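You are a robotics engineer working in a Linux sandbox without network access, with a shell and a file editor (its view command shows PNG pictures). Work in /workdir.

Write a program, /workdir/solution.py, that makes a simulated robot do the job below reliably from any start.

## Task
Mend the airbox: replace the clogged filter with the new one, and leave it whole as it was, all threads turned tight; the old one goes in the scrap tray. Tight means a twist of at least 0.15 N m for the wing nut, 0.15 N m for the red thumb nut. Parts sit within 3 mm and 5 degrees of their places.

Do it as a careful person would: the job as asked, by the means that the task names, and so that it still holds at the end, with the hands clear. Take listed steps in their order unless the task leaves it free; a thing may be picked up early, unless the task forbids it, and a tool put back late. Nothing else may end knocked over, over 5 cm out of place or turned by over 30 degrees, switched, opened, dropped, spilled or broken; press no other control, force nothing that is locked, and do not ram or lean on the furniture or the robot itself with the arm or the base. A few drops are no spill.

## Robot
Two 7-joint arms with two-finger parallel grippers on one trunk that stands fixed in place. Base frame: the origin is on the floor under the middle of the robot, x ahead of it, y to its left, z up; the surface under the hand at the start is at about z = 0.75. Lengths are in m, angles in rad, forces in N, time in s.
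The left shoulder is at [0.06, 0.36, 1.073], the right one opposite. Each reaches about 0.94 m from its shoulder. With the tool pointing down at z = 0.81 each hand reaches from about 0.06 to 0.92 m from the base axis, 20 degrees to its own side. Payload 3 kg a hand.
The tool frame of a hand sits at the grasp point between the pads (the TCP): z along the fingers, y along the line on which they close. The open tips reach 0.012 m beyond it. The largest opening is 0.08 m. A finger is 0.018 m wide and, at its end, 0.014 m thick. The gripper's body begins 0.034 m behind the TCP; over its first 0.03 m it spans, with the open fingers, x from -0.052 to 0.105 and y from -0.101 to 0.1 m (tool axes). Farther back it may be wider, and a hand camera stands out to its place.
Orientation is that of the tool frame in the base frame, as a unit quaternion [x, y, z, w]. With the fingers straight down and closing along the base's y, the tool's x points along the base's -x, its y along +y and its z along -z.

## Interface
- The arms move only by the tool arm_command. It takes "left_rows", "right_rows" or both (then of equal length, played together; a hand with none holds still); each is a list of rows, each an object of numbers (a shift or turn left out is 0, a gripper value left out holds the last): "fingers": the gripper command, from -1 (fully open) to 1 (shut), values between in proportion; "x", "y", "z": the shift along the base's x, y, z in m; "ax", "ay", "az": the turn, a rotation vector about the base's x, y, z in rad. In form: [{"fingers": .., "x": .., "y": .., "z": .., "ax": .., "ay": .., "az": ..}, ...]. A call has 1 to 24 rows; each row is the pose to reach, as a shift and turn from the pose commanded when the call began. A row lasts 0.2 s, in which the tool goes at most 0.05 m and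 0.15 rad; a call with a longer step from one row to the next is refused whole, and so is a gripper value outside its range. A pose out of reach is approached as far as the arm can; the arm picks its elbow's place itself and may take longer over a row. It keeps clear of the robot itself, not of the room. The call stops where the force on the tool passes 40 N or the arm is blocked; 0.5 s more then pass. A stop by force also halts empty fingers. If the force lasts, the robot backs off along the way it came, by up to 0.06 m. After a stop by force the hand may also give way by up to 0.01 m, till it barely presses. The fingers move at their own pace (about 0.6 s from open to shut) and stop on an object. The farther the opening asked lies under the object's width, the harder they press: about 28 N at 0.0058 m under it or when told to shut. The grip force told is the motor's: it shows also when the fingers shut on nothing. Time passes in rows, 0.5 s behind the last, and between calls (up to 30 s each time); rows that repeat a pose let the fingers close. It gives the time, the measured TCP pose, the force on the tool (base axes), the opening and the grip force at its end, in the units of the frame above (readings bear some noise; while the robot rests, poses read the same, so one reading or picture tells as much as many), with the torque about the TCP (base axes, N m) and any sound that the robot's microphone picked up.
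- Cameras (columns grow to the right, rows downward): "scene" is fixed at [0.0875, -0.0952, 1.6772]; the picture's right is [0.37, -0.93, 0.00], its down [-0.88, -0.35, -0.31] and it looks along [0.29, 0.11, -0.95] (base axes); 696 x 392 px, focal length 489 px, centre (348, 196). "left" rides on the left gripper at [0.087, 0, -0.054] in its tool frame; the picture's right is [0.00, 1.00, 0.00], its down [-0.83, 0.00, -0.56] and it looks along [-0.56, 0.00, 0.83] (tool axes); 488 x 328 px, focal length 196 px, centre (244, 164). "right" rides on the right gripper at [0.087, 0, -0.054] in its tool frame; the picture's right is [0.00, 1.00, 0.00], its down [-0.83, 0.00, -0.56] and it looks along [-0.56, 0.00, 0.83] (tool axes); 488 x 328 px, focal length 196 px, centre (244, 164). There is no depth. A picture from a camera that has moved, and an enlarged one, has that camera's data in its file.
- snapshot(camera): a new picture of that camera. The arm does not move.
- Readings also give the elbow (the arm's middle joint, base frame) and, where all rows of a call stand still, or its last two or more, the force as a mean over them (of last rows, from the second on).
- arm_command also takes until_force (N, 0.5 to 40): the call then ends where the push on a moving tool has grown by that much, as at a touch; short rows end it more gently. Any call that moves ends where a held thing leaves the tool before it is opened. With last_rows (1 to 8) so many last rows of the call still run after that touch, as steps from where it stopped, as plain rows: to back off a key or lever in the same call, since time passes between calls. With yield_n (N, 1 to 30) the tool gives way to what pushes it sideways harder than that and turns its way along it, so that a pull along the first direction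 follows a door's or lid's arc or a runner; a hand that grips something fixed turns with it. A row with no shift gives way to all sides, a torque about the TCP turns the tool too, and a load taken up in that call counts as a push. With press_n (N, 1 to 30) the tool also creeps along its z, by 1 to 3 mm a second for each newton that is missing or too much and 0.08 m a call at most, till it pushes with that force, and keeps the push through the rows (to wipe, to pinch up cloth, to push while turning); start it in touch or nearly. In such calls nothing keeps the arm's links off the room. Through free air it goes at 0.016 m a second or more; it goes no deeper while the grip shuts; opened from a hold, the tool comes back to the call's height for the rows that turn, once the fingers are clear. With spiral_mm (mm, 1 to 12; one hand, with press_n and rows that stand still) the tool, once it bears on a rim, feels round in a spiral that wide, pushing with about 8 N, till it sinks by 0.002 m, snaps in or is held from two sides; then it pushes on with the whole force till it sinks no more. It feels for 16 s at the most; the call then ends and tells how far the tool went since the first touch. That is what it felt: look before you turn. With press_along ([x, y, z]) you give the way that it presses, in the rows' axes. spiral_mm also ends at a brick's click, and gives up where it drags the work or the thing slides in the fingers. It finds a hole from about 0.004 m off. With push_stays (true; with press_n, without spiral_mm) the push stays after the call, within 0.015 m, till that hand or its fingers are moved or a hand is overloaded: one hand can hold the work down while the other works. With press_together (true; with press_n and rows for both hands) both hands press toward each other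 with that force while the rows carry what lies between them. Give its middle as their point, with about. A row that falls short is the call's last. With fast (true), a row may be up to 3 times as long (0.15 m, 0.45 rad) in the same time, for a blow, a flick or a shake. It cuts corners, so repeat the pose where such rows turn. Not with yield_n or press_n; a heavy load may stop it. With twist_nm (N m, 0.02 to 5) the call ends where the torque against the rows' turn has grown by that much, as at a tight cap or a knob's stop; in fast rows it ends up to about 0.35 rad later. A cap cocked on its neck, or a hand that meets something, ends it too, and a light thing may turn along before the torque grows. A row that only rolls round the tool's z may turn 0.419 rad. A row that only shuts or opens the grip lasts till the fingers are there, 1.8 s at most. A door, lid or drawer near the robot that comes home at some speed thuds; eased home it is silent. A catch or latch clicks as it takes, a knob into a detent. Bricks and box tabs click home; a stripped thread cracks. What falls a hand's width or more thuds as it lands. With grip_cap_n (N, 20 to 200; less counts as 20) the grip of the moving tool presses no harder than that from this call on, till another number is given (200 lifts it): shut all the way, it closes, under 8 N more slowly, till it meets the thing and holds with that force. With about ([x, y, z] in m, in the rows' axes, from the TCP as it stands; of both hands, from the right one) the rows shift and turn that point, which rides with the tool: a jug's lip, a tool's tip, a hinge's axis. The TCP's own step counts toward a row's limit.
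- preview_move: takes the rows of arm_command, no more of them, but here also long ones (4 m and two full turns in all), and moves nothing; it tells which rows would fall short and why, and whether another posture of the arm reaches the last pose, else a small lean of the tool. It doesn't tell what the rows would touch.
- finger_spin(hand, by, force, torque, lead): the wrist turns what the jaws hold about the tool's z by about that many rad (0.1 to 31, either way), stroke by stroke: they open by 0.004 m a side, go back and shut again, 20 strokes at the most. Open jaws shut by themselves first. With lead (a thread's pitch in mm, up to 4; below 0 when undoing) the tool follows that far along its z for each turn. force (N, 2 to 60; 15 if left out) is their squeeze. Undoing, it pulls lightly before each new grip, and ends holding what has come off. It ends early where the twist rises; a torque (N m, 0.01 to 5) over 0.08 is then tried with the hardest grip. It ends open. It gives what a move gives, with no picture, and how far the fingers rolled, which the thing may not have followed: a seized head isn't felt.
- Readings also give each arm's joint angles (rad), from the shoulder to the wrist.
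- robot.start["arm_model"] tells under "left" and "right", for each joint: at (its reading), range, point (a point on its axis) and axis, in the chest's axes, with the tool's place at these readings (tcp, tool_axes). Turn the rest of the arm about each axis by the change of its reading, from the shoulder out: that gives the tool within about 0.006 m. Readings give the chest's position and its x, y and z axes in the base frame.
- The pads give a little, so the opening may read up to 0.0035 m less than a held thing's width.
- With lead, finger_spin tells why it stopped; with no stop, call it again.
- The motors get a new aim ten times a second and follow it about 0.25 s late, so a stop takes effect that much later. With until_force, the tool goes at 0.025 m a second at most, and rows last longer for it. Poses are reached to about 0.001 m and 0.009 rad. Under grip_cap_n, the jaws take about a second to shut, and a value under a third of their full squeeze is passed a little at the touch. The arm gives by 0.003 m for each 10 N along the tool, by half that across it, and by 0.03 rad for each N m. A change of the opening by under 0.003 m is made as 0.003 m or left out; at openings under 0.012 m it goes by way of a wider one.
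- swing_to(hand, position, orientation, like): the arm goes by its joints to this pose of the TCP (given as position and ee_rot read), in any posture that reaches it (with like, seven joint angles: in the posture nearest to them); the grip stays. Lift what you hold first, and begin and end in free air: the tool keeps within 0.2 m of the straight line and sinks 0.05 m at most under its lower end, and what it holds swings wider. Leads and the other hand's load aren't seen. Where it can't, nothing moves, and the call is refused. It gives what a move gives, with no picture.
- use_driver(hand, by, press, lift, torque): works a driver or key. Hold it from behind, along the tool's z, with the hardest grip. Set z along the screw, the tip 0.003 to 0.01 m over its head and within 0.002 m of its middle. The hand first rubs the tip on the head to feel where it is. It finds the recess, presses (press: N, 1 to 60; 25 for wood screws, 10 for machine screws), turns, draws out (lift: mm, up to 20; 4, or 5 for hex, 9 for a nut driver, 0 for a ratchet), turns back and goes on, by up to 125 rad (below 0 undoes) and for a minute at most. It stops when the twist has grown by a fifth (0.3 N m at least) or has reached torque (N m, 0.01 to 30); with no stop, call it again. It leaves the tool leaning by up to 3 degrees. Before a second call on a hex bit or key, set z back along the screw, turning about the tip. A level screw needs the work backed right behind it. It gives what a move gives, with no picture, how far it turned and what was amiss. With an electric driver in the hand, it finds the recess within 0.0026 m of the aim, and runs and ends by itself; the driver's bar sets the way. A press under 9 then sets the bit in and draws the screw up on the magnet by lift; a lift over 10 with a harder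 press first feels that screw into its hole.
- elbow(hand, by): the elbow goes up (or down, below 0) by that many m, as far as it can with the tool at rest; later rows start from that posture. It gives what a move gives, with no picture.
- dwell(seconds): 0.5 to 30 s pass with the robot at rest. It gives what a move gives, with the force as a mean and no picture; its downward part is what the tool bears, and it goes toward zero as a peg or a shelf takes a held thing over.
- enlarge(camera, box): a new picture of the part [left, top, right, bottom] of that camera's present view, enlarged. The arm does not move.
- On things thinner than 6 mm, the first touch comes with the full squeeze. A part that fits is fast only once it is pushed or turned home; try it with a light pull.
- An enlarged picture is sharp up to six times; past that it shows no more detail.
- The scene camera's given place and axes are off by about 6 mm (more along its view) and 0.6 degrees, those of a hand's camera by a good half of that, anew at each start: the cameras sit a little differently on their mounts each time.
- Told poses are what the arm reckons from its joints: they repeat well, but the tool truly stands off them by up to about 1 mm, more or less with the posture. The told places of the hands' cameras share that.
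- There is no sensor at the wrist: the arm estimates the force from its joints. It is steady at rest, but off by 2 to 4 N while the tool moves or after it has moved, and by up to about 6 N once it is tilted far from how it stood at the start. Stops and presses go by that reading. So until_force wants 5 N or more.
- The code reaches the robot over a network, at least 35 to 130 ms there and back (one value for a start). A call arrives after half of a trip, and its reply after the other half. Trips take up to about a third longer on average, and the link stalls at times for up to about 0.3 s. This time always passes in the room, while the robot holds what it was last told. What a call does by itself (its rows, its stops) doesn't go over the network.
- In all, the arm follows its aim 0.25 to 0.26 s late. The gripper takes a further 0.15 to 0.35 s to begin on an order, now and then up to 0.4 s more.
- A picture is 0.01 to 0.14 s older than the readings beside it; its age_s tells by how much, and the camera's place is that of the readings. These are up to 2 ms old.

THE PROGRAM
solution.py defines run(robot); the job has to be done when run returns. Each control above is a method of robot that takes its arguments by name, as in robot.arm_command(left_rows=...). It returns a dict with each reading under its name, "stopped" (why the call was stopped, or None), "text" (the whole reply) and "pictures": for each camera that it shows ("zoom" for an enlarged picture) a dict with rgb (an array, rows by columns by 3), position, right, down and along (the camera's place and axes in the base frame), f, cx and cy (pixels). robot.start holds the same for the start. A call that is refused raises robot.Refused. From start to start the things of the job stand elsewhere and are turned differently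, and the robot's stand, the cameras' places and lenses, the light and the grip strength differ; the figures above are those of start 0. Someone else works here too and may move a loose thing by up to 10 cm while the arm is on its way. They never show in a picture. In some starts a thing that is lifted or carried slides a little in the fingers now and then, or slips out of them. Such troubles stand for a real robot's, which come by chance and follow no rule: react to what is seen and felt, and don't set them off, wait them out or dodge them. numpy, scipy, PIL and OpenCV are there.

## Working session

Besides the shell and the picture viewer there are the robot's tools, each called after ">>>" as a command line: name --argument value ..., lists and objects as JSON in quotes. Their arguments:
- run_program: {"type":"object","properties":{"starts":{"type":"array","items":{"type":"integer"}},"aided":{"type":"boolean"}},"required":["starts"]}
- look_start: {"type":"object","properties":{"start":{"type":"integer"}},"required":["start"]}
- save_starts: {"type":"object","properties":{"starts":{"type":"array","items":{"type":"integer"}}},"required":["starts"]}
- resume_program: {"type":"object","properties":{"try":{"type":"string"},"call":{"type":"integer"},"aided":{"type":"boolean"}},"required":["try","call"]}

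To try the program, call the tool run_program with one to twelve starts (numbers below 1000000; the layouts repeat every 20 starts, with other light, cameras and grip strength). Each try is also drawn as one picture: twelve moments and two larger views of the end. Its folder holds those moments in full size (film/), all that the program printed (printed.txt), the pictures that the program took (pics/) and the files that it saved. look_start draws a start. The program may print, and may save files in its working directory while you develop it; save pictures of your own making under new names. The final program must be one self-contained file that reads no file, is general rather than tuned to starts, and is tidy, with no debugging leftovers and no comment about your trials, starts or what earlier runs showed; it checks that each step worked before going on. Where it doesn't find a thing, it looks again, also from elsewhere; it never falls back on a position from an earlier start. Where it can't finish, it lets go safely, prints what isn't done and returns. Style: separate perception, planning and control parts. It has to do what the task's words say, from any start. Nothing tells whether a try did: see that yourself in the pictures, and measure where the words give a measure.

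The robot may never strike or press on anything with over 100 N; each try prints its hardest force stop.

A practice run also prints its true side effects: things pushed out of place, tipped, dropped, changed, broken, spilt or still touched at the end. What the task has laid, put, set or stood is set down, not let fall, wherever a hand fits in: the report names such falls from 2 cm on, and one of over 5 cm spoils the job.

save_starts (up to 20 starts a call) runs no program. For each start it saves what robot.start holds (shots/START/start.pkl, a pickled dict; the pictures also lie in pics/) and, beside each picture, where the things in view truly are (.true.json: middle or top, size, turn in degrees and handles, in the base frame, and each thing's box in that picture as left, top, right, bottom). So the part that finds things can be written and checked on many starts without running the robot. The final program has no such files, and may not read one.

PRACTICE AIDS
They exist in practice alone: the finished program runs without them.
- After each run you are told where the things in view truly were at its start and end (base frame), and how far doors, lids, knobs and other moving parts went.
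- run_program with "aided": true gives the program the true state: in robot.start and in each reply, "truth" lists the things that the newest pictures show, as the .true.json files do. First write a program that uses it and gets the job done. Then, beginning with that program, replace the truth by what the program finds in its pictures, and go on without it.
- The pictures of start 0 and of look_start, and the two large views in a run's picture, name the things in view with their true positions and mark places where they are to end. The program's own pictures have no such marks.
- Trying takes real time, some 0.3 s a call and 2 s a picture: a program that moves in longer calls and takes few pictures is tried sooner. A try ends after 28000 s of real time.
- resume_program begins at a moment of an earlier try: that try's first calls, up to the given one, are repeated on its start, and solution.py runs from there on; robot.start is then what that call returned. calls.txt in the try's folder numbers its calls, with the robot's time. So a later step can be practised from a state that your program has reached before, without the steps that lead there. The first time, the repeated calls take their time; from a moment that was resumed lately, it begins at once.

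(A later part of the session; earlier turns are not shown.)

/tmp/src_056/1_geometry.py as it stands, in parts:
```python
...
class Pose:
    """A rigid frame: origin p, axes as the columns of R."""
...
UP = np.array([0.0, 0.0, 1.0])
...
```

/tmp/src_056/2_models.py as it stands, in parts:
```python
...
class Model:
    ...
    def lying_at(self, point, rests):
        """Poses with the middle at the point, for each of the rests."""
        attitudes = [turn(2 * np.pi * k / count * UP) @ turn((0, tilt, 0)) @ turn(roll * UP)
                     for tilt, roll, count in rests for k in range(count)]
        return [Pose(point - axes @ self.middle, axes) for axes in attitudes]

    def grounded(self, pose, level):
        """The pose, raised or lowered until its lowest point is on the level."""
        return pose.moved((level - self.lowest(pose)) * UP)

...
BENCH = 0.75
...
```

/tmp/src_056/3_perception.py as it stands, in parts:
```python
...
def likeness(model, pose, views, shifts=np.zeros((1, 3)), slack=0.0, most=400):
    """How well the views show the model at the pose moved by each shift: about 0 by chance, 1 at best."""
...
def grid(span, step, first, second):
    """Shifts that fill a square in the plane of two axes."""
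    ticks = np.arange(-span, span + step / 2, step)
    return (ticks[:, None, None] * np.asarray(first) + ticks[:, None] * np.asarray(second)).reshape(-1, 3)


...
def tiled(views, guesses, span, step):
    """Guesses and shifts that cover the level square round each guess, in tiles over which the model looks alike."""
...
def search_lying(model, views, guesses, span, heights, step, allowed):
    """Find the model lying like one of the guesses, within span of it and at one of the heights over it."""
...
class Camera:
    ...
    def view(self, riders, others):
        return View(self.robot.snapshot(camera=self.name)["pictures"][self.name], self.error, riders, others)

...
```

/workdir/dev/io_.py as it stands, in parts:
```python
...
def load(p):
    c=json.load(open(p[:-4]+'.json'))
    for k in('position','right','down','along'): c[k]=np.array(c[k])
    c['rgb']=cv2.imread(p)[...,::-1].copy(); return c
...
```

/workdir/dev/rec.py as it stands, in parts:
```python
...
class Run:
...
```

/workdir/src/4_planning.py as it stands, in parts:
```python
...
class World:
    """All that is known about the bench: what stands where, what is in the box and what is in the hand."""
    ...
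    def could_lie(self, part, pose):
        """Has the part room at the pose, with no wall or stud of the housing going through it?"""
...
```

```bash
cd /workdir && cat dev/lg.sh dev/show.py; grep -nE 'SLIP|HUNT|clues|examined' runs/057_start130/log.txt | sed -n '8,60p' | cut -c1-230
```

```text
# usage: lg.sh run from to
awk -v a=$2 -v b=$3 '{ if (match($0,/(^  |[A-Za-z] )c[0-9]+/)) { s=substr($0,RSTART,RLENGTH); sub(/.*c/,"",s); n=s+0 } if (n>=a && n<=b) print }' runs/$1/log.txt | sed -E "s/\{'hand'.*\} p/SWING p/; s/\{'until_force': ([0-9]+)\}/uf\1/; s/ Mz[-0-9.]+//; s/STOP row ([0-9]+) : /STOP\1 /; s/force on tool changed by as much.*/touch/; s/, /,/g" | cut -c1-${4:-165}
import sys; sys.path.insert(0,'/workdir/dev')
from rec import *
# usage: show.py run:tag[:thing] ...   draws the group of views ending at tag, with the logged pose
ims=[]
for a in sys.argv[1:]:
    run,tag,*rest=a.split(':'); r=Run(run); tag=int(tag); items=[]
    for l in r.log:
        m=re.match(rf'(sight|rise|hold) c{tag} (.*?) at(\[.*?\]) yaw([-\d.]+)',l)
        if m: items=[(THINGS[m[2]].model,Pose.level(*eval(m[3]),np.radians(float(m[4]))))]
    vs=r.group(tag)
    if rest: vs=[vs[int(k)] for k in rest[0].split(',')]
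    ims+=[draw(v,items,1) for v in vs]
save(ims,3)
390:HUNT c415 end plate
395:clues c423 end plate at[0.4712, 0.029, 0.757] yaw0.3 err[143.08 -80.56 -24.54] tyaw79.0 tilt83 0.0597 0.1600 0.1856 T([0.328, 0.11, 0.789], -11.0, 83) H([0.374, -0.01], -94.0)
396:clues c424 end plate at[0.3591, -0.0061, 0.8112] yaw-0.1 err[  31.12 -115.85   29.65] tyaw79.0 tilt83 0.0404 0.0900 0.3575 T([0.328, 0.11, 0.789], -11.0, 83) H([0.374, -0.01], -94.0)
403:examined c436 end plate at[0.3569, -0.0087, 0.8127] yaw0.1 err[  28.7  -118.67   31.18] tyaw79.0 tilt83 0.0233 [0.3591, -0.0059, 0.8186] 0.3363
404:clues c437 end plate at[0.2432, 0.2831, 0.7869] yaw-180.0 err[-91.97 173.09   0.22] tyaw79.0 tilt83 1.2518 0.1200 0.3694 T([0.328, 0.11, 0.789], -11.0, 83) H([0.374, -0.01], -94.0)
412:examined c450 end plate at[0.2111, 0.2948, 0.789] yaw-0.0 err[-110.12  184.76    3.21] tyaw79.0 tilt83 1.1342 [0.236, 0.2831, 0.7892] 0.1284
413:clues c451 end plate at[0.3929, 0.2317, 0.7598] yaw7.8 err[ 66.04 122.02 -21.76] tyaw79.0 tilt83 0.1661 0.0900 0.1731 T([0.328, 0.11, 0.789], -11.0, 83) H([0.374, -0.01], -94.0)
420:clues c461 end plate at[0.2654, 0.2062, 0.7549] yaw0.1 err[-62.05  96.7  -26.6 ] tyaw79.0 tilt83 0.1033 0.1600 0.1527 T([0.328, 0.11, 0.789], -11.0, 83) H([0.374, -0.01], -94.0)
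421:clues c462 end plate at[0.3571, -0.0076, 0.8107] yaw-0.2 err[  28.57 -117.21   29.22] tyaw79.0 tilt83 0.0868 0.0900 0.3149 T([0.328, 0.11, 0.789], -11.0, 83) H([0.374, -0.01], -94.0)
426:examined c472 end plate at[0.353, -0.0088, 0.809] yaw178.0 err[  20.52 -118.77   25.97] tyaw79.0 tilt83 0.6444 [0.3566, -0.0072, 0.8182] 0.3054
427:clues c473 end plate at[0.2236, -0.0056, 0.7881] yaw0.1 err[ -97.   -115.63    0.4 ] tyaw79.0 tilt83 1.3992 0.1200 0.4180 T([0.328, 0.11, 0.789], -11.0, 83) H([0.374, -0.01], -94.0)
434:examined c485 end plate at[0.2602, 0.0043, 0.7746] yaw-179.9 err[ -73.12 -105.7    -9.11] tyaw79.0 tilt83 0.7862 [0.231, -0.0056, 0.7894] 0.2011
435:clues c486 end plate at[0.3602, 0.0092, 0.8119] yaw-0.2 err[  32.02 -100.79   30.36] tyaw79.0 tilt83 0.0195 0.0900 0.2407 T([0.328, 0.11, 0.789], -11.0, 83) H([0.374, -0.01], -94.0)
442:clues c496 end plate at[0.3738, 0.1712, 0.7471] yaw0.4 err[ 44.9   61.25 -34.5 ] tyaw79.0 tilt83 0.1206 0.1600 0.1340 T([0.328, 0.11, 0.789], -11.0, 83) H([0.374, -0.01], -94.0)
443:clues c497 end plate at[0.3706, -0.0202, 0.8062] yaw0.3 err[  44.06 -129.62   24.51] tyaw79.0 tilt83 0.2100 0.0900 0.3435 T([0.328, 0.11, 0.789], -11.0, 83) H([0.374, -0.01], -94.0)
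444:clues c498 end plate at[0.3262, 0.3896, 0.7838] yaw90.1 err[ -1.79 286.75  -3.13] tyaw79.0 tilt83 1.2846 0.1200 0.5420 T([0.328, 0.11, 0.789], -11.0, 83) H([0.374, -0.01], -94.0)
457:examined c516 end plate at[0.3279, 0.3711, 0.7755] yaw105.6 0.8947 [0.3262, 0.3968, 0.7859] 0.1148
458:clues c517 end plate at[0.3971, 0.3022, 0.7906] yaw0.7 0.1053 0.0900 0.1731 TNone H([0.374, -0.01], -94.0)
465:clues c527 end plate at[0.478, -0.0588, 0.7517] yaw-0.1 err[ 149.41 -168.25  -29.86] tyaw79.0 tilt83 0.1087 0.1600 0.1335 T([0.328, 0.11, 0.789], -11.0, 83) H([0.374, -0.01], -94.0)
466:clues c528 end plate at[0.3612, -0.0084, 0.8111] yaw0.1 err[  33.58 -118.3    29.61] tyaw79.0 tilt83 0.0584 0.0900 0.3206 T([0.328, 0.11, 0.789], -11.0, 83) H([0.374, -0.01], -94.0)
467:clues c529 end plate at[0.5516, 0.0335, 0.7923] yaw179.0 err[216.58 -76.35   5.89] tyaw79.0 tilt83 1.2160 0.1200 0.3790 T([0.328, 0.11, 0.789], -11.0, 83) H([0.374, -0.01], -94.0)
475:examined c542 end plate at[0.5407, 0.0343, 0.7858] yaw-15.3 err[219.74 -77.63  -1.62] tyaw79.0 tilt83 1.3576 [0.5446, 0.0337, 0.7949] 0.3370
476:clues c543 end plate at[0.5016, 0.1879, 0.7806] yaw-0.0 err[173.96  78.48  -0.88] tyaw79.0 tilt83 0.0898 0.0900 0.1954 T([0.328, 0.11, 0.789], -11.0, 83) H([0.374, -0.01], -94.0)
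482:clues c552 end plate at[0.6214, 0.2022, 0.758] yaw0.6 err[294.32  92.84 -23.54] tyaw79.0 tilt83 0.1511 0.1600 0.1034 T([0.328, 0.11, 0.789], -11.0, 83) H([0.374, -0.01], -94.0)
483:clues c553 end plate at[0.3185, 0.0573, 0.8211] yaw-0.3 err[ -9.44 -52.69  39.58] tyaw79.0 tilt83 0.0114 0.0900 0.2877 T([0.328, 0.11, 0.789], -11.0, 83) H([0.374, -0.01], -94.0)
488:examined c563 end plate at[0.3282, 0.0705, 0.8373] yaw89.4 err[  0.33 -35.23  54.46] tyaw79.0 tilt83 0.6000 [0.3186, 0.0573, 0.8286] 0.2120
489:clues c564 end plate at[0.4062, 0.3787, 0.7825] yaw90.0 err[ 78.23 275.4   -3.04] tyaw79.0 tilt83 1.0923 0.1200 0.4516 T([0.328, 0.11, 0.789], -11.0, 83) H([0.374, -0.01], -94.0)
499:examined c579 end plate at[0.4243, 0.3686, 0.7659] yaw89.8 0.6482 [0.4062, 0.3854, 0.786] 0.1766
500:clues c580 end plate at[0.4599, 0.4019, 0.79] yaw2.7 0.2275 0.0900 0.1311 TNone H([0.374, -0.01], -94.0)
510:clues c593 end plate at[0.308, -0.0666, 0.7496] yaw0.5 err[ -21.44 -175.57  -32.16] tyaw79.0 tilt83 0.2381 0.1600 0.1193 T([0.328, 0.11, 0.789], -11.0, 83) H([0.374, -0.01], -94.0)
511:clues c594 end plate at[0.3585, -0.0117, 0.8111] yaw-0.2 err[  30.27 -122.31   29.55] tyaw79.0 tilt83 0.0832 0.0900 0.2880 T([0.328, 0.11, 0.789], -11.0, 83) H([0.374, -0.01], -94.0)
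512:clues c595 end plate at[0.2496, -0.1674, 0.7857] yaw-179.6 err[ -85.04 -277.45    0.17] tyaw79.0 tilt83 1.0932 0.1200 0.4287 T([0.328, 0.11, 0.789], -11.0, 83) H([0.374, -0.01], -94.0)
523:examined c611 end plate at[0.2481, -0.184, 0.7801] yaw-179.9 err[ -86.64 -293.98   -5.69] tyaw79.0 tilt83 1.1282 [0.243, -0.1675, 0.7892] 0.2620
524:clues c612 end plate at[0.392, -0.2052, 0.8045] yaw2.2 err[  63.47 -315.59   22.93] tyaw79.0 tilt83 0.0872 0.0900 0.3965 T([0.328, 0.11, 0.789], -11.0, 83) H([0.374, -0.01], -94.0)
531:examined c624 end plate at[0.391, -0.2025, 0.8074] yaw-0.6 err[  62.66 -312.45   25.9 ] tyaw79.0 tilt83 0.0410 [0.3915, -0.2056, 0.8119] 0.3420
536:clues c632 end plate at[0.4795, -0.0684, 0.747] yaw0.7 err[ 150.38 -179.23  -34.59] tyaw79.0 tilt83 0.1940 0.1600 0.1522 T([0.328, 0.11, 0.789], -11.0, 83) H([0.374, -0.01], -94.0)
537:clues c633 end plate at[0.37, -0.0131, 0.8167] yaw-0.0 err[  42.19 -123.24   35.16] tyaw79.0 tilt83 0.0301 0.0900 0.2384 T([0.328, 0.11, 0.789], -11.0, 83) H([0.374, -0.01], -94.0)
538:clues c634 end plate at[0.5461, 0.0009, 0.7869] yaw164.1 err[ 211.61 -107.23    1.24] tyaw79.0 tilt83 1.1104 0.1200 0.4126 T([0.328, 0.11, 0.789], -11.0, 83) H([0.374, -0.01], -94.0)
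544:examined c645 end plate at[0.537, 0.0302, 0.7883] yaw-36.4 0.8552 [0.5396, 0.0028, 0.7902] 0.2678
545:clues c646 end plate at[0.4179, -0.2035, 0.8203] yaw-1.2 0.1216 0.0900 0.2441 TNone H([0.374, -0.01], -94.0)
555:clues c658 end plate at[0.3325, -0.3155, 0.7494] yaw0.6 0.0744 0.1600 0.1759 TNone H([0.374, -0.01], -94.0)
556:clues c659 end plate at[0.3638, -0.0216, 0.821] yaw-0.2 0.0234 0.0900 0.3323 TNone H([0.374, -0.01], -94.0)
557:clues c660 end plate at[0.3087, -0.3545, 0.7844] yaw-179.8 1.0905 0.1200 0.4128 TNone H([0.374, -0.01], -94.0)
566:examined c672 end plate at[0.3084, -0.3555, 0.7901] yaw179.8 err[ -26.34 -465.46    4.41] tyaw79.0 tilt83 1.1210 [0.3021, -0.3545, 0.7879] 0.1873
567:clues c673 end plate at[0.397, -0.3336, 0.7754] yaw0.2 err[  68.34 -444.21   -6.11] tyaw79.0 tilt83 0.1183 0.0900 0.2084 T([0.328, 0.11, 0.789], -11.0, 83) H([0.374, -0.01], -94.0)
580:clues c689 end plate at[0.6434, -0.2751, 0.7555] yaw-0.2 err[ 315.96 -384.38  -26.08] tyaw79.0 tilt83 0.1197 0.1600 0.1061 T([0.328, 0.11, 0.789], -11.0, 83) H([0.374, -0.01], -94.0)
581:clues c690 end plate at[0.4503, 0.0788, 0.8255] yaw-0.3 err[121.83 -30.5   43.99] tyaw79.0 tilt83 0.1127 0.0900 0.1913 T([0.328, 0.11, 0.789], -11.0, 83) H([0.374, -0.01], -94.0)
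582:clues c691 end plate at[0.5641, -0.2584, 0.7897] yaw89.5 err[ 236.17 -361.88    4.37] tyaw79.0 tilt83 1.0607 0.1200 0.3225 T([0.328, 0.11, 0.789], -11.0, 83) H([0.374, -0.01], -94.0)
589:examined c703 end plate at[0.5607, -0.2515, 0.7828] yaw-134.0 1.3426 [0.5642, -0.2519, 0.7934] 0.2149
590:clues c704 end plate at[0.5785, -0.2767, 0.7566] yaw-0.2 0.0716 0.0900 0.0959 TNone H([0.374, -0.01], -94.0)
```

```bash
cd /workdir && cat dev/rec.py; ls runs/057_start130 runs/057_start130/film; ls runs/057_start130/pics | awk -F_ '$1>=410 && $1<=440' | head -30; sh dev/lg.sh 057_start130 400 424 150
```

```text
from bundle import *; import pickle,re
W=World(); THINGS={t.name:t for t in W.parts+[W.housing,W.tray,W.leaflet]}
class Run:
    def __init__(s,d):
        s.d=d if d.startswith('runs') else glob.glob('runs/'+d)[0]; s.R={r['tag']:r for r in pickle.load(open(s.d+'/views.pkl','rb'))}; s.log=open(s.d+'/log.txt').read().splitlines()
        fs=sorted([f for f in glob.glob(s.d+'/pics/*.png') if '/000_' not in f],key=lambda f:int(f.split('/')[-1].split('_')[0])); s.F={}; k=0
        for t,r in sorted(s.R.items()):
            p=(Pose(*r['riders'][0][1:])*MOUNT).p
            while np.linalg.norm(np.array(json.load(open(fs[k][:-4]+'.json'))['position'])-p)>0.003: k+=1
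            s.F[t]=fs[k]; k+=1
    def view(s,tag):
        r=s.R[tag]; f=s.F[tag]
        un=lambda L:[(fingers_model(r['opening']) if n=='fingers' else THINGS[n].model,Pose(p,R)) for n,p,R in L]
        v=View(load(f),Pose(*r['err']),un(r['riders']),un(r['others'])); v.tool=v.riders[0][1]; v.rec=r; v.zoom='zoom' in f; v.tag=tag; return v
    def group(s,tag):
        "full view and zooms up to tag"
        t=tag
        while t not in s.R or 'zoom' in s.F[t]: t-=1
        return [s.view(k) for k in range(t,tag+1) if k in s.R]
    def notes(s,what,name):
        return [int(l.split()[1][1:]) for l in s.log if l.startswith(what+' ') and name in l]
def truth_pose(v,thing,near):
    key={'cover':'cover','housing':'filter housing'}.get(thing.name,'thumb' if 'thumb' in thing.name else thing.name)
    t=min([t for t in v.rec['truth'] if key in t['name'] and 'centre' in t],key=lambda t:np.linalg.norm(np.array(t['centre'])[:2]-near[:2]))
    p=Pose.level(*t['centre'],np.radians(t['yaw']+90)); h=.09 if thing.name=='housing' else thing.model.height
    return p*Pose((-0.014*(thing.name=='housing'),0,-h/2))
runs/057_start130:
calls.txt
film
film.png
log.txt
pics
printed.txt
solution.py
states.pkl
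views.pkl

runs/057_start130/film:
00_0s.png
01_46s.png
02_85s.png
03_143s.png
04_219s.png
05_340s.png
06_482s.png
07_698s.png
08_841s.png
09_1055s.png
10_1273s.png
11_1523s.png
423_right.json
423_right.png
435_right.json
435_right.png
438_right.json
438_right.png
examined c401 wing nut at[0.5062,0.1201,0.7561] yaw-5.5 err[0.17 0.36 0.06] tyaw175.0 tilt90 1.5802 [0.5153,0.1196,0.756] 0.8124
STEP c401 0
  c402 t727 n1  p[0.4772,0.1389,0.8735] y-0.52 F[-0.9,-3.2,0.3] w0.0462 g0.0 q0.6,-0.2  
  c403 t729 n7  p[0.3602,-0.0101,0.8735] y-0.07 F[0.5,-2.1,-1.3] w0.0462 g0.1 q0.1,-0.2  
sight c405 end plate at[0.3593,-0.0094,0.812] yaw-4.0 err[0.25 0.56 0.5 ] tyaw-4.0 tilt0 0.6658
grip c405 end plate [0.359,-0.009,0.829,-0.069,0.0]
  c406 t731 n5 uf8 p[0.36,-0.0102,0.8506] y-0.07 F[-0.4,-2.4,0.7] w0.0462 g0.1 q0.2,-0.1  
  c407 t733 n6 uf8 p[0.3589,-0.0087,0.8294] y-0.07 F[-1.1,-1.6,2.4] w0.0462 g0.0 q0.2,-0.1  
  c408 t734 n1  p[0.359,-0.0088,0.8294] y-0.07 F[-1.4,-2.0,2.9] w0.0251 g32.7 q0.2,-0.1  
  c409 t736 n4  p[0.3589,-0.0094,0.8688] y-0.07 F[-0.9,-2.2,-1.5] w0.0251 g32.6 q0.1,-0.1  
  c410 t737 n1  p[0.3587,-0.0092,0.8808] y-0.07 F[-1.5,-0.5,-3.8] w0.0251 g32.7 q0.1,-0.1  
  c411 t739 n9  p[0.3176,0.1797,0.8812] y0.84 F[-2.1,-2.7,-1.3] w0.0 g25.2 q0.4,0.0 STOP8 held thing left tool; commanded pose is now measured 
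  c412 t741 n0 {'seconds': 1.5} p[0.3176,0.1797,0.8812] y0.84 F[-2.2,-2.8,-1.2] w0.0 g26.2 q0.4,0.0  
SLIPPED c413 end plate [0.32 0.18 0.88] T([0.328,0.11,0.789],-11.0,83) H([0.374,-0.01],-94.0)
  c414 t742 n1  p[0.3176,0.1797,0.8811] y0.84 F[-2.2,-2.8,-1.2] w0.0442 g0.1 q0.4,0.0  
  c415 t744 n4  p[0.318,0.1795,0.926] y0.84 F[-1.6,-2.7,0.8] w0.0442 g0.1 q0.3,0.0  
HUNT c415 end plate
  c416 t745 n2  p[0.3177,0.1793,0.9704] y0.84 F[-0.9,-2.2,0.4] w0.0442 g0.0 q0.3,0.0  
  c417 t747 n7  p[0.278,0.1798,0.9699] y-0.00 F[-0.4,-3.5,0.1] w0.0442 g0.0 q0.2,0.0  
  c419 t750 n12  p[0.3181,0.1397,0.9706] y1.57 F[0.9,-1.6,1.3] w0.0442 g0.1 q0.2,0.1  
  c421 t753 n12  p[0.3578,0.1795,0.9701] y-3.14 F[-2.3,-2.3,-1.3] w0.0442 g0.1 q0.3,0.2  
clues c423 end plate at[0.4712,0.029,0.757] yaw0.3 err[143.08 -80.56 -24.54] tyaw79.0 tilt83 0.0597 0.1600 0.1856 T([0.328,0.11,0.789],-11.0,83) H([0.
clues c424 end plate at[0.3591,-0.0061,0.8112] yaw-0.1 err[  31.12 -115.85   29.65] tyaw79.0 tilt83 0.0404 0.0900 0.3575 T([0.328,0.11,0.789],-11.0,83
```

```bash
cd /workdir && cat src/2_models.py | sed -n 60,246p
```

```text
                for a in np.arctan2(d[1], d[0]) + np.array([-spread, spread])]
        return [line((*f, self.low), (*f, self.high), self.flank_count) for f in feet]


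class Box:
    def __init__(self, low, high):
        self.low, self.high = np.minimum(low, high), np.maximum(low, high)
        self.hull = np.array(list(product(*zip(self.low, self.high))))

    def contains(self, q, grow):
        return ((q > self.low - grow) & (q < self.high + grow)).all(-1)

    def distance(self, q):
        return corner_distance(np.maximum(self.low - q, q - self.high))

    def flanks(self, eye):
        return []


class Model:
    """A thing in its own frame, with the origin in the middle of its underside.

    symmetry is the least turn that leaves it alike (None if it is round);
    tint names its colour, which shows at the paint points;
    rests are the ways in which it may lie after a fall: (tilt, roll about its own axis, headings to try);
    marks are further lines that tell it from other things, and make up its detailed model.
    """

    def __init__(self, solids, edges, symmetry=None, tint=None, paint=None, rests=(), marks=()):
        self.solids, self.edges, self.rests = solids, joined(edges), rests
        self.detailed = Model(solids, [*edges, *marks], symmetry, tint, paint, rests) if marks else self
        self.symmetry, self.tint, self.paint = symmetry, tint, paint
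        self.hull = np.vstack([solid.hull for solid in solids] or [self.edges[0]])
        self.height = self.hull[:, 2].max()
        self.radius = np.hypot(self.hull[:, 0], self.hull[:, 1]).max()
        self.middle = self.height / 2 * UP

    def lowest(self, pose):
        return pose.apply(self.hull)[:, 2].min()

    def lying_at(self, point, rests):
        """Poses with the middle at the point, for each of the rests."""
        attitudes = [turn(2 * np.pi * k / count * UP) @ turn((0, tilt, 0)) @ turn(roll * UP)
                     for tilt, roll, count in rests for k in range(count)]
        return [Pose(point - axes @ self.middle, axes) for axes in attitudes]

    def grounded(self, pose, level):
        """The pose, raised or lowered until its lowest point is on the level."""
        return pose.moved((level - self.lowest(pose)) * UP)

    def settled(self, pose):
        """The pose, turned about the middle to the tilt of a rest if one is near."""
        error, hinge = min((rest[0] - pose.tilt for rest in self.rests), key=abs), np.cross(UP, pose.R[:, 2])
        axes = turn(error * (abs(error) < 0.09) * hinge / (np.linalg.norm(hinge) + 1e-9)) @ pose.R
        return Pose(pose.apply(self.middle) - axes @ self.middle, axes)

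    def hides(self, pose, points, eye, grow):
        """Which of the points this thing, at that pose, hides from the eye."""
        points, eye = pose.local(points), pose.local(eye)
        way = eye - points
        length = np.linalg.norm(way, axis=1, keepdims=True)
        steps = np.r_[np.arange(0.0008, 0.02, 0.0008), np.arange(0.02, 0.2, 0.0025)]
        q = points[:, None] + (way / length)[:, None] * np.minimum(steps, length)[..., None]
        hidden = np.zeros(len(points), bool)
        for solid in self.solids:
            hidden |= solid.contains(q, grow).any(1)
        return hidden

    def near_sight(self, pose, point, radius, eye):
        """Could this thing, at that pose, hide any of the ball round the point?"""
        way = eye - point
        share = np.clip((pose.p - point) @ way / (way @ way), 0, 1)
        return np.linalg.norm(point + share * way - pose.p) < radius + np.linalg.norm(self.hull, axis=1).max()

    def facing_edges(self, pose, eye):
        """The edge points and tangents (own frame) that the thing does not hide itself."""
        flanks = [f for solid in self.solids for f in solid.flanks(pose.local(eye))]
        points, tangents = joined([self.edges] + flanks)
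        keep = ~self.hides(pose, pose.apply(points), eye, -0.0003)
        return points[keep], tangents[keep]

    def seen_edges(self, pose, view):
        """Those of the facing edges that the view shows."""
        points, tangents = self.facing_edges(pose, view.pose.p)
        keep = view.shows(pose.apply(points))
        for other, where in view.blockers:
            if (other.detailed is not self.detailed and keep.any()
                    and other.near_sight(where, pose.p, self.radius + self.height, view.pose.p)):
                keep[keep] = ~other.hides(where, pose.apply(points[keep]), view.pose.p, 0.0004)
        return points[keep], tangents[keep]


def fingers_model(opening):
    """Both fingers in the tool frame, as blocks that step outward toward the hand."""
    blocks = [(0.0, 0.015, -0.007, 0.0125), (0.003, 0.021, -0.013, -0.002),
              (0.006, 0.027, -0.022, -0.008), (0.003, 0.029, -0.045, -0.02)]
    solids = [Box((-0.0095, side * (opening / 2 + inner), back), (0.0095, side * (opening / 2 + outer), front))
              for side in (-1, 1) for inner, outer, back, front in blocks]
    return Model(solids, [ring(0.001, 0)])


BENCH = 0.75
RIM = 0.07
STUD_Y = 0.08
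SIDE_STUD_TOP = 0.086
MIDDLE_STUD_TOP = 0.09


def walls(half_x, half_y, thickness, height):
    return [Box((s * half_x, -half_y + 0.01, 0), (s * (half_x - thickness), half_y - 0.01, height)) for s in (-1, 1)] + \
           [Box((-half_x + 0.01, s * half_y, 0), (half_x - 0.01, s * (half_y - thickness), height)) for s in (-1, 1)]


def cover_model():
    solids = [Box((-0.067, -0.102, 0), (0.067, 0.102, 0.004)), Cylinder(0.027, 0.004, 0.03, flanks=8),
              Cylinder(0.025, 0.004, 0.032)]
    knob = [ring(0.027, 0.004), ring(0.027, 0.03), ring(0.025, 0.032)]
    ribs = [line((s * x, -0.083, 0.0045), (s * x, 0.083, 0.0045), 20) for s in (-1, 1) for x in (0.036, 0.046, 0.056)]
    holes = [ring(0.0037, 0.004, (0, y), 12) for y in (-STUD_Y, STUD_Y)]
    rests = [(0, 0, 72)] + [(tilt, roll, 48) for tilt in (0.2, 0.45, 0.7) for roll in (0, np.pi / 2)]
    return Model(solids, [outline(0.07, 0.1048, 0.013, 0.004), *knob], symmetry=np.pi, rests=rests,
                 marks=ribs + holes + 2 * knob)


def housing_model():
    solids = walls(0.07, 0.105, 0.004, RIM)
    edges = [outline(0.07, 0.105, 0.013, RIM, 16), outline(0.066, 0.101, 0.009, RIM, 16)]
    for centre in ((0, -STUD_Y), (0, STUD_Y)):
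        solids += [Cylinder(0.003, 0.068, SIDE_STUD_TOP - 0.001, centre, flanks=12), Cylinder(0.0075, 0.004, 0.067, centre)]
        edges += [ring(0.002, SIDE_STUD_TOP, centre, 16), ring(0.0065, 0.068, centre, 20), ring(0.0075, 0.067, centre, 20)]
    return Model(solids, edges, symmetry=np.pi)


def stud_model():
    """The free end of a stud, with the origin on its tip."""
    return Model([Cylinder(0.003, -0.011, -0.001, flanks=14)], [ring(0.002, 0, count=24)])


def thumb_nut_model():
    solids = [Cylinder(0.012, 0.006, 0.017, flanks=8), Cylinder(0.011, 0.006, 0.018), Cylinder(0.008, 0, 0.006, flanks=5)]
    edges = [ring(0.011, 0.018), ring(0.012, 0.017), ring(0.012, 0.006), ring(0.008, 0, count=32)]
    paint = np.vstack([ring(0.01, z, count=10)[0] for z in (0.008, 0.017)])
    rests = [(0, 0, 1), (1.45, 0, 24), (1.08, 0, 24), (np.pi, 0, 1)]
    return Model(solids, edges, tint="red", paint=paint, rests=rests)


def wing_nut_model():
    solids = [Cylinder(0.0065, 0.0003, 0.0075, bore=0.0032, flanks=5)]
    edges = [ring(0.0065, 0.0075, count=24), ring(0.0032, 0.007, count=16), ring(0.0065, 0.0003, count=24)]
    for side in (-1, 1):
        solids.append(Box((-0.00075, side * 0.0056, 0.0029), (0.00075, side * 0.0169, 0.016)))
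        for x in (-0.00075, 0.00075):
            corners = [(x, side * y, z) for y, z in ((0.0056, 0.0029), (0.0169, 0.0029), (0.0169, 0.016), (0.0056, 0.016))]
            edges += [line(a, b, 8) for a, b in zip(corners, corners[1:] + corners[:1])]
    paint = np.array([(0, side * y, z) for side in (-1, 1) for y in (0.008, 0.014) for z in (0.006, 0.012)])
    rests = [(0, 0, 24), (2.11, 0, 24), (np.pi, 0, 24)] + [(np.pi / 2, roll, 24) for roll in (-0.38, 0, 0.38, np.pi / 2)]
    return Model(solids, edges, symmetry=np.pi, tint="brass", paint=paint, rests=rests)


def plate_model():
    solids = [Cylinder(0.0402, 0, 0.0026), Cylinder(0.0131, 0.003, 0.0146, flanks=5), Cylinder(0.0126, 0.003, 0.015)]
    edges = [ring(0.0402, 0.0026, count=72), ring(0.0131, 0.0026, count=32), ring(0.0131, 0.0146, count=32),
             ring(0.0126, 0.015, count=32), ring(0.004, 0.015, count=16)]
    rests = [(0, 0, 1), (0.2, 0, 8), (0.4, 0, 12), (0.6, 0, 16), (0.85, 0, 20), (1.1, 0, 24), (1.35, 0, 24),
             (2.9, 0, 8), (np.pi, 0, 1)]
    return Model(solids, edges, rests=rests, marks=[ring(0.0402, 0, count=72), ring(0.004, 0, count=24)])


def filter_model(tint=None):
    edges = [ring(0.0411, 0.058), ring(0.025, 0.058), ring(0.0411, 0.0545), ring(0.0411, 0)]
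    return Model([Cylinder(0.0411, 0, 0.058, bore=0.025, flanks=8)], edges, tint=tint,
                 paint=ring(0.033, 0.058, count=16)[0], rests=[(0, 0, 1), (0.25, 0, 8), (np.pi / 2, 0, 36)])


def tray_model():
    paint = np.array([(x, y, 0.02) for x in np.linspace(-0.05, 0.05, 4) for y in np.linspace(-0.05, 0.05, 4)])
    return Model(walls(0.0625, 0.0625, 0.003, 0.03), [outline(0.0625, 0.0625, 0.008, 0.03, 16)],
                 symmetry=np.pi / 2, tint="blue", paint=paint)


def leaflet_model():
    foot, top, side = np.array([-0.094, 0, 0]), np.array([0.092, 0, 0.265]), np.array([0, 0.21, 0])
    edges = [line(foot - side, foot + side, 40)]
    edges += [line(foot + s * side, (foot + top) / 2 + s * side, 20) for s in (-1, 1)]
    return Model([], edges, symmetry=2 * np.pi)
```

```bash
cd /workdir && cat > /tmp/v1.py <<'EOF'
import sys; sys.path.insert(0,'/workdir/dev')
from rec import *
r=Run('057_start130'); ims=[]
for t in sorted(r.R):
    if 416<=t<=423 or 452<=t<=461 or 544<=t<=553:
        v=r.view(t)
        if not v.zoom: ims.append(cv2.imread(r.F[t])); print(t)
ims=ims[:9]
while len(ims)%3: ims.append(np.zeros_like(ims[0]))
cv2.imwrite('/tmp/a.png',np.vstack([np.hstack(ims[i:i+3]) for i in range(0,len(ims),3)]))
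EOF
python3 /tmp/v1.py; sed -n 190,290p src/3_perception.py
```

```text
418
420
422
454
457
460
546
548
551
    """Move the pose in the given ways (rows: shift, turn) onto the edges that the views show."""
    for reaches in (reach * np.array([1, 1, 0.6, 0.6]), np.minimum(0.6 * reach, [0.0007, 0.0005, 0.0004, 0.0003, 0.0003])):
        seen = [(view, *model.seen_edges(pose, view)) for view in views]
        seen = [s for s in seen if len(s[1]) >= 8]
        if not seen:
            break

        def shifted(x, start=pose):
            return start.moved(*np.split(x @ ways, 2))

        def place(x):
            at = shifted(x)
            return [(view, at.apply(points), tangents @ at.R.T) for view, points, tangents in seen]

        pose = shifted(solve_edges(place, len(ways), reaches))
    return pose


def grid(span, step, first, second):
    """Shifts that fill a square in the plane of two axes."""
    ticks = np.arange(-span, span + step / 2, step)
    return (ticks[:, None, None] * np.asarray(first) + ticks[:, None] * np.asarray(second)).reshape(-1, 3)


def no_handicap(pose):
    return 0.0


def best_match(model, views, guesses, shifts, step, ways, keep, handicap=no_handicap):
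    """Try every shift of every guess and refine the best few; a handicap of 1 rules a pose out.

    Gives the best pose and its score.
    """
    found = []
    for pose in guesses:
        scores = likeness(model, pose, views, shifts, 0.6 * step, most=90)
        found += [(scores[k], pose.moved(shifts[k])) for k in np.argsort(-scores)[:8]]
    starts = []
    for _, pose in sorted(found, key=lambda f: -f[0]):
        if len(starts) < keep and all(np.abs(pose.apply(model.hull) - other.apply(model.hull)).max() > 2.5 * step
                                      for other in starts) and handicap(pose) < 1:
            starts.append(pose)
    found = []
    for start in starts:
        pose = refine(model, start, views, ways, step)
        spilt = np.mean([spill(model, pose, view) for view in views]) if model.tint else 0.0
        found.append((pose, float(likeness(model, pose, views)[0] - handicap(pose) - min(0.6 * spilt, 0.12))))
    return max(found, key=lambda f: f[1], default=(guesses[0], 0.0))


def tiled(views, guesses, span, step):
    """Guesses and shifts that cover the level square round each guess, in tiles over which the model looks alike."""
    distance = min(np.linalg.norm(view.pose.p - guesses[0].p) for view in views)
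    tiles = int(np.ceil(span / (0.2 * distance)))
    middles = (2 * np.arange(tiles) + 1 - tiles) * span / tiles
    return ([guess.moved((x, y, 0)) for x, y, guess in product(middles, middles, guesses)],
            grid(span / tiles, step, (1, 0, 0), (0, 1, 0)))


def search(model, views, guess, span, swing=np.pi, step=None, keep=4, handicap=no_handicap):
    """Find the model on the level of the guess, within span of it and turned by swing at most."""
    step = step or max(model.radius / 25, 2 / max(view.scale(guess.p) for view in views), span / 40)
    angles = [0.0]
    if model.symmetry:
        swing = min(swing, model.symmetry / 2)
        angles = np.linspace(-swing, swing, 2 * int(np.ceil(swing * model.radius / step / 1.5)) + 1)
    guesses, shifts = tiled(views, [guess.moved(spin=(0, 0, angle)) for angle in angles], span, step)
    return best_match(model, views, guesses, shifts, step, ON_A_LEVEL if model.symmetry else ON_A_LEVEL_ROUND, keep, handicap)


def search_lying(model, views, guesses, span, heights, step, allowed):
    """Find the model lying like one of the guesses, within span of it and at one of the heights over it."""
    def edge_on(pose):
        """A flat thing that no view faces is not told from any straight edge."""
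        eyes = pose.local([view.pose.p for view in views])
        return model.height < model.radius / 2 and (np.abs(eyes[:, 2]) < 0.3 * np.linalg.norm(eyes, axis=1)).all()

    guesses, shifts = tiled(views, guesses, span, step)
    shifts = np.vstack([shifts + height * UP for height in heights])
    return best_match(model, views, guesses, shifts, step, ALL_WAYS, 12, lambda pose: float(edge_on(pose) or not allowed(pose)))


def search_in_hand(model, views, tool, hold, rolls, span=0.006):
    """Find how the model lies between the fingers, having slid or swung from the hold (its pose in the tool frame)."""
    x, y, z = tool.R.T
    still = np.zeros(3)
    ways = [np.r_[axis, still] for axis in (x, y, z)] + [np.r_[still, z]] * bool(model.symmetry)
    step = max(model.radius / 80, 0.0004, span / 20)

    def crosswise(pose):
        return 0.09 * min(abs(tool.local(pose.p)[0] - hold.p[0]) / span, 1)

    def match(pitches, ways):
        guesses = [tool * Pose(R=turn((0, pitch, 0))) * hold * Pose(R=turn((0, 0, roll)))
                   for pitch in pitches for roll in rolls]
        return best_match(model, views, guesses, grid(span, step, x, z), step, np.array(ways), 5, crosswise)

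    slid, swung = match([0], ways), match(np.linspace(-0.21, 0.21, 7), ways + [np.r_[still, y]])
    return swung if swung[1] > slid[1] + 0.04 else slid
```

View /tmp/a.png

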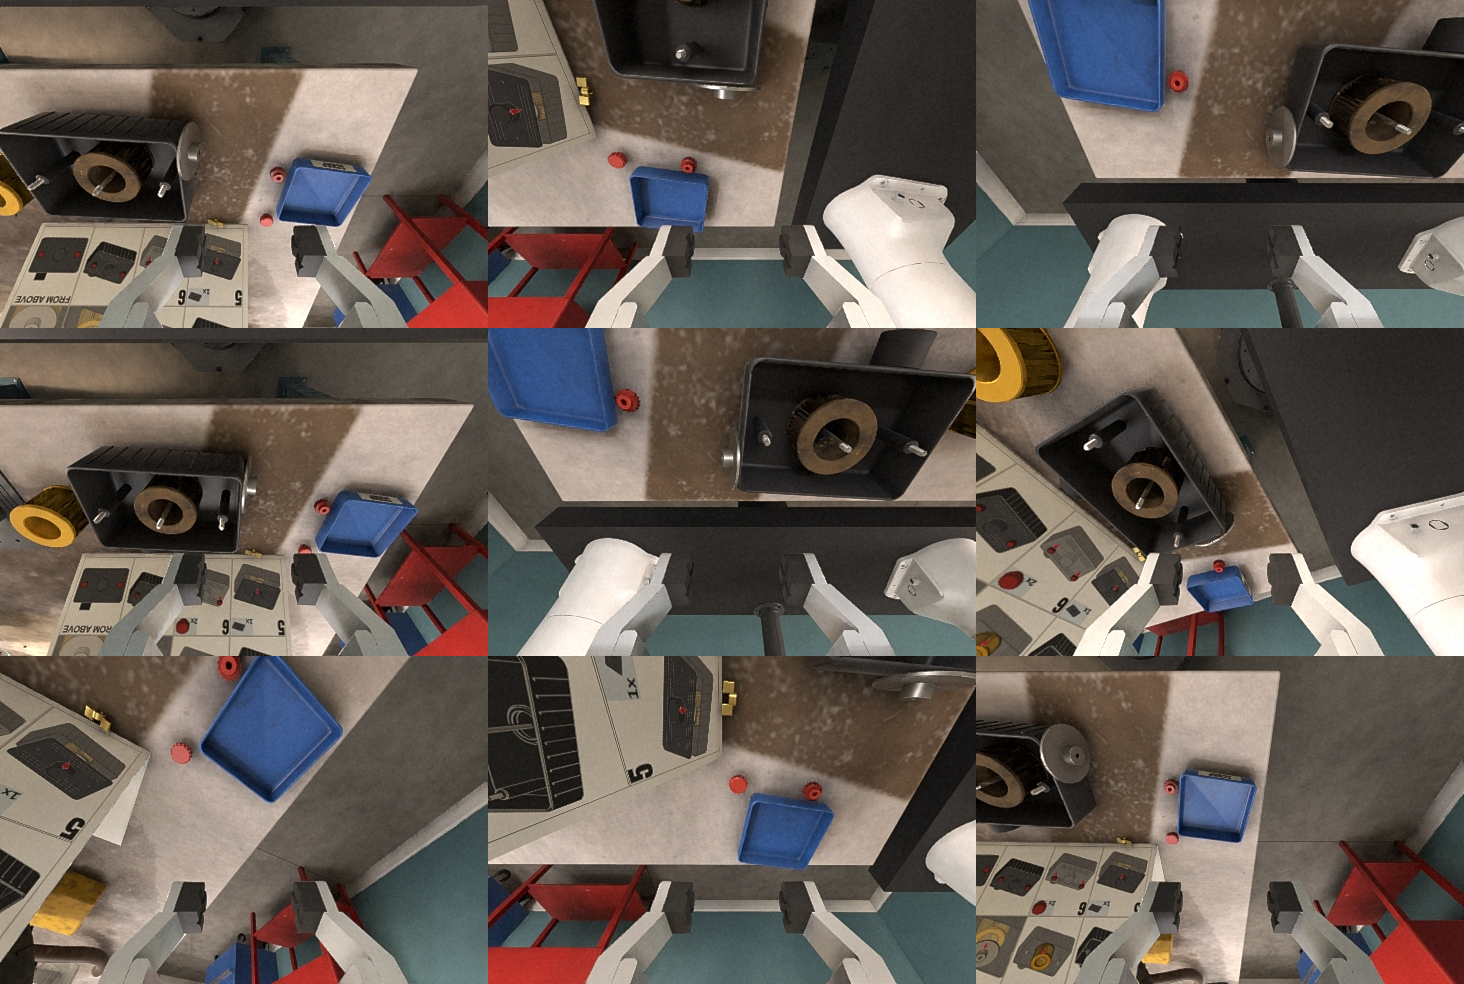

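```bash
cd /workdir && cat dev/st.py; cat dev/bundle.py; sed -n 160,189p src/3_perception.py; grep -n "def likeness" -A32 src/3_perception.py
```

```text
import sys,pickle,time,glob
exec(''.join(open(f).read() for f in sorted(glob.glob('/workdir/src/[1-9]_*.py'))))
np.set_printoptions(precision=3, suppress=True, linewidth=200)
def state(run,k=None):
    S=pickle.load(open(f'runs/{run}/states.pkl','rb')); st=S[max(S) if k is None else k]; w=World()
    T={t.name:t for t in w.parts+[w.housing,w.tray,w.leaflet]}; un=lambda p:p and Pose(*p)
    for n,p in st['things'].items(): T[n].pose=un(p)
    w.corner,w.inside=un(st['corner']),[T[n] for n in st['inside']]; return w
import sys,glob; sys.path.insert(0,'/workdir/dev')
from io_ import *; from percept import *; from viz import *
MOUNT=Pose((0.0866,0,-0.0536),np.array([[0,1,0],[-0.8259,0,-0.5638],[-0.5638,0,0.8259]]).T)
def mk(p,err=None,w=0.08):
    v=View(load(p),err); v.tool=v.told*MOUNT.inverse(); v.blockers=[(fingers_model(w),v.tool)]; v.riders=list(v.blockers); return v
def bundle(views,scene,P,free,rounds=((0.002,0.0015,0.001),(0.0007,0.0005,0.0004,0.0003),(0.0003,0.0002,0.0002))):
    """scene(P,i,view)->[(model,pose)]; P has ex,ey,ez,rx,ry,rz,fs"""
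    f0=[v.f for v in views]
    def setcam(P):
        e=Pose((P['ex'],P['ey'],P['ez']),turn((P['rx'],P['ry'],P['rz'])))
        for v,f in zip(views,f0): v.pose=v.told*e; v.f=f*(1+P.get('fs',0))
    def alle(m,p,v): return joined([m.edges]+[f for s in m.solids for f in s.flanks(p.local(v.pose.p))])
    for rs in rounds:
        setcam(P); masks=[]
        for i,v in enumerate(views):
            items=scene(P,i,v); mm=[]
            for m,p in items:
                pts,_=alle(m,p,v); w=p.apply(pts); k=v.shows(w)&~m.hides(p,w,v.pose.p,-0.0003)
                for o,q in items+v.blockers:
                    if o is not m: k&=~o.hides(q,w,v.pose.p,0.0004 if (o,q) in v.blockers else -0.0002)
                mm.append(k)
            masks.append(mm)
        def place(x):
            Q=dict(P); 
            for n,d in zip(free,x): Q[n]+=d
            setcam(Q); out=[]
            for i,v in enumerate(views):
                for (m,p),k in zip(scene(Q,i,v),masks[i]):
                    pts,t=alle(m,p,v)
                    if len(k)==len(pts) and k.sum()>3: out.append((v,p.apply(pts[k]),t[k]@p.R.T))
            return out
        x=solve_edges(place,len(free),rs)
        for n,d in zip(free,x): P[n]+=d
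    setcam(P); return P
def show(P,free): print(' '.join(f'{n}={P[n]*1000:.2f}' for n in free))
def drawall(v,items,S=1):
    keep=v.blockers; v.blockers=keep+items; im=draw(v,items,S); v.blockers=keep; return im
CAM=['ex','ey','ez','rx','ry','rz']
def likeness(model, pose, views, shifts=np.zeros((1, 3)), slack=0.0, most=400):
    """How well the views show the model at the pose moved by each shift: about 0 by chance, 1 at best."""
    edges = paint = shown = expected = 0
    for view in views:
        points, tangents = model.seen_edges(pose, view) if len(shifts) == 1 else model.facing_edges(pose, view.pose.p)
        every = len(points) // most + 1
        points, tangents = pose.apply(points[::every]), tangents[::every] @ pose.R.T
        mask = view.clear(model)
        clear = view.sample(mask, points + shifts[:, None]) if len(shifts) > 1 else np.ones((1, len(points)))
        marks = view.agreement(points, tangents, max(1.0, slack * view.scale(pose.p)), shifts)
        edges, shown, expected = edges + (marks * clear).sum(1), shown + clear.sum(1), expected + len(points)
        if model.tint:
            spots = pose.apply(model.paint) + shifts[:, None]
            share = view.sample(view.tint(model.tint) * mask, spots).sum(1) / (view.sample(mask, spots).sum(1) + 0.5)
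            paint = paint + share * clear.sum(1)
    count = np.maximum(shown, 0.5 * expected) + 5
    return (edges + paint) / (2 * count) if model.tint else edges / count


def spill(model, pose, view):
    """How much of the band round the model's outline has its colour too, where nothing else accounts for that."""
    corners = np.clip(view.project(pose.apply(model.hull)), -1e4, 1e4).astype(np.int32)
    outside = cv2.fillConvexPoly(np.ones(view.rgb.shape[:2], np.uint8), cv2.convexHull(corners), 0)
    distance = cv2.distanceTransform(outside, cv2.DIST_L2, 3) / view.scale(pose.p)
    coloured = [b for b in view.blockers if b[0].tint and b[0] is not model]
    band = (distance > 0.0015) & (distance < 0.005) & (view.beside(coloured) > 0)
    return float((view.tint(model.tint) * band).sum() / (band.sum() + 1))


def refine(model, pose, views, ways, reach=0.002):
160:def likeness(model, pose, views, shifts=np.zeros((1, 3)), slack=0.0, most=400):
161-    """How well the views show the model at the pose moved by each shift: about 0 by chance, 1 at best."""
162-    edges = paint = shown = expected = 0
163-    for view in views:
164-        points, tangents = model.seen_edges(pose, view) if len(shifts) == 1 else model.facing_edges(pose, view.pose.p)
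165-        every = len(points) // most + 1
166-        points, tangents = pose.apply(points[::every]), tangents[::every] @ pose.R.T
167-        mask = view.clear(model)
168-        clear = view.sample(mask, points + shifts[:, None]) if len(shifts) > 1 else np.ones((1, len(points)))
169-        marks = view.agreement(points, tangents, max(1.0, slack * view.scale(pose.p)), shifts)
170-        edges, shown, expected = edges + (marks * clear).sum(1), shown + clear.sum(1), expected + len(points)
171-        if model.tint:
172-            spots = pose.apply(model.paint) + shifts[:, None]
173-            share = view.sample(view.tint(model.tint) * mask, spots).sum(1) / (view.sample(mask, spots).sum(1) + 0.5)
174-            paint = paint + share * clear.sum(1)
175-    count = np.maximum(shown, 0.5 * expected) + 5
176-    return (edges + paint) / (2 * count) if model.tint else edges / count
177-
178-
179-def spill(model, pose, view):
180-    """How much of the band round the model's outline has its colour too, where nothing else accounts for that."""
181-    corners = np.clip(view.project(pose.apply(model.hull)), -1e4, 1e4).astype(np.int32)
182-    outside = cv2.fillConvexPoly(np.ones(view.rgb.shape[:2], np.uint8), cv2.convexHull(corners), 0)
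183-    distance = cv2.distanceTransform(outside, cv2.DIST_L2, 3) / view.scale(pose.p)
184-    coloured = [b for b in view.blockers if b[0].tint and b[0] is not model]
185-    band = (distance > 0.0015) & (distance < 0.005) & (view.beside(coloured) > 0)
186-    return float((view.tint(model.tint) * band).sum() / (band.sum() + 1))
187-
188-
189-def refine(model, pose, views, ways, reach=0.002):
190-    """Move the pose in the given ways (rows: shift, turn) onto the edges that the views show."""
191-    for reaches in (reach * np.array([1, 1, 0.6, 0.6]), np.minimum(0.6 * reach, [0.0007, 0.0005, 0.0004, 0.0003, 0.0003])):
192-        seen = [(view, *model.seen_edges(pose, view)) for view in views]
```

```bash
cd /workdir && cat > /tmp/p1.py <<'EOF'
import sys; sys.path.insert(0,'/workdir/dev')
from rec import *
import time
r=Run('057_start130'); S=pickle.load(open(r.d+'/states.pkl','rb')); print(sorted(S))
w=World(); T={t.name:t for t in w.parts+[w.housing,w.tray,w.leaflet]}; st=S[max(S)]
for n,p in st['things'].items(): T[n].pose=p and Pose(*p)
w.corner=Pose(*st['corner']); w.inside=[T[n] for n in st['inside'] if n!='end plate']
model=THINGS['end plate'].model.detailed; part=w.plate
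for tags in ([418,420,422],[454,457,460],[546,548,551]):
    views=[r.view(t) for t in tags]
    g=model.lying_at(np.array([0.328,0.11,0.789]),[(1.45,0,48)])
    pose,score=search_lying(model,views,g,0.008,[-.003,0,.003],0.002,lambda p:True)
    print(tags,pose.p,pose.tilt,pose.R[:,2],score,[round(float(likeness(model,pose,[v])[0]),2) for v in views],w.could_lie(part,pose))
    # coarse scores
    for tilt in (1.35,1.45):
        g=[model.grounded(p,BENCH) for p in model.lying_at(np.array([0.328,0.11,0.789]),[(tilt,0,24)])]
        print(tilt,max(likeness(model,p,views,grid(.006,.004,(1,0,0),(0,1,0))+0.002*UP,0.0024,most=90).max() for p in g))
    t=time.time(); g=[model.grounded(p,BENCH) for p in model.lying_at(np.array([0.32,0.18,0.77]),model.rests[1:])]
    gs,sh=tiled(views,g,0.12,0.004); sc=np.sort([likeness(model,p,views,sh+0.002*UP,0.0024,most=90).max() for p in gs])[::-1]
    print(len(gs),len(sh),sc[[0,5,11,20,50,100]],time.time()-t)
EOF
python3 /tmp/p1.py
```

```text
[-7, -6, -5, -4, -3, -2, -1, 0]
[418, 420, 422] [0.3275 0.1027 0.7881] 1.4453842858717831 [0.0694 0.9897 0.1251] 0.4757974377986219 [0.46, 0.4, 0.52] True
1.35 0.4146392529676957
1.45 0.40104870610157667
1017 441 [0.4047 0.3281 0.316  0.2939 0.251  0.221 ] 14.462527513504028
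[454, 457, 460] [0.3283 0.1029 0.787 ] 1.4421868390872836 [0.0596 0.9899 0.1283] 0.45478922985229175 [0.44, 0.34, 0.76] True
1.35 0.34226439200719433
1.45 0.338588559993938
1017 441 [0.4167 0.3374 0.3035 0.2838 0.2461 0.2161] 14.41046404838562
[546, 548, 551] [0.3276 0.1029 0.7888] 1.44587082947756 [0.0805 0.9889 0.1246] 0.6331373755197713 [0.0, 0.54, 0.7] True
1.35 0.4624866113664735
1.45 0.5011126475863276
1017 441 [0.475  0.3878 0.3391 0.3125 0.264  0.2251] 14.920644998550415
```

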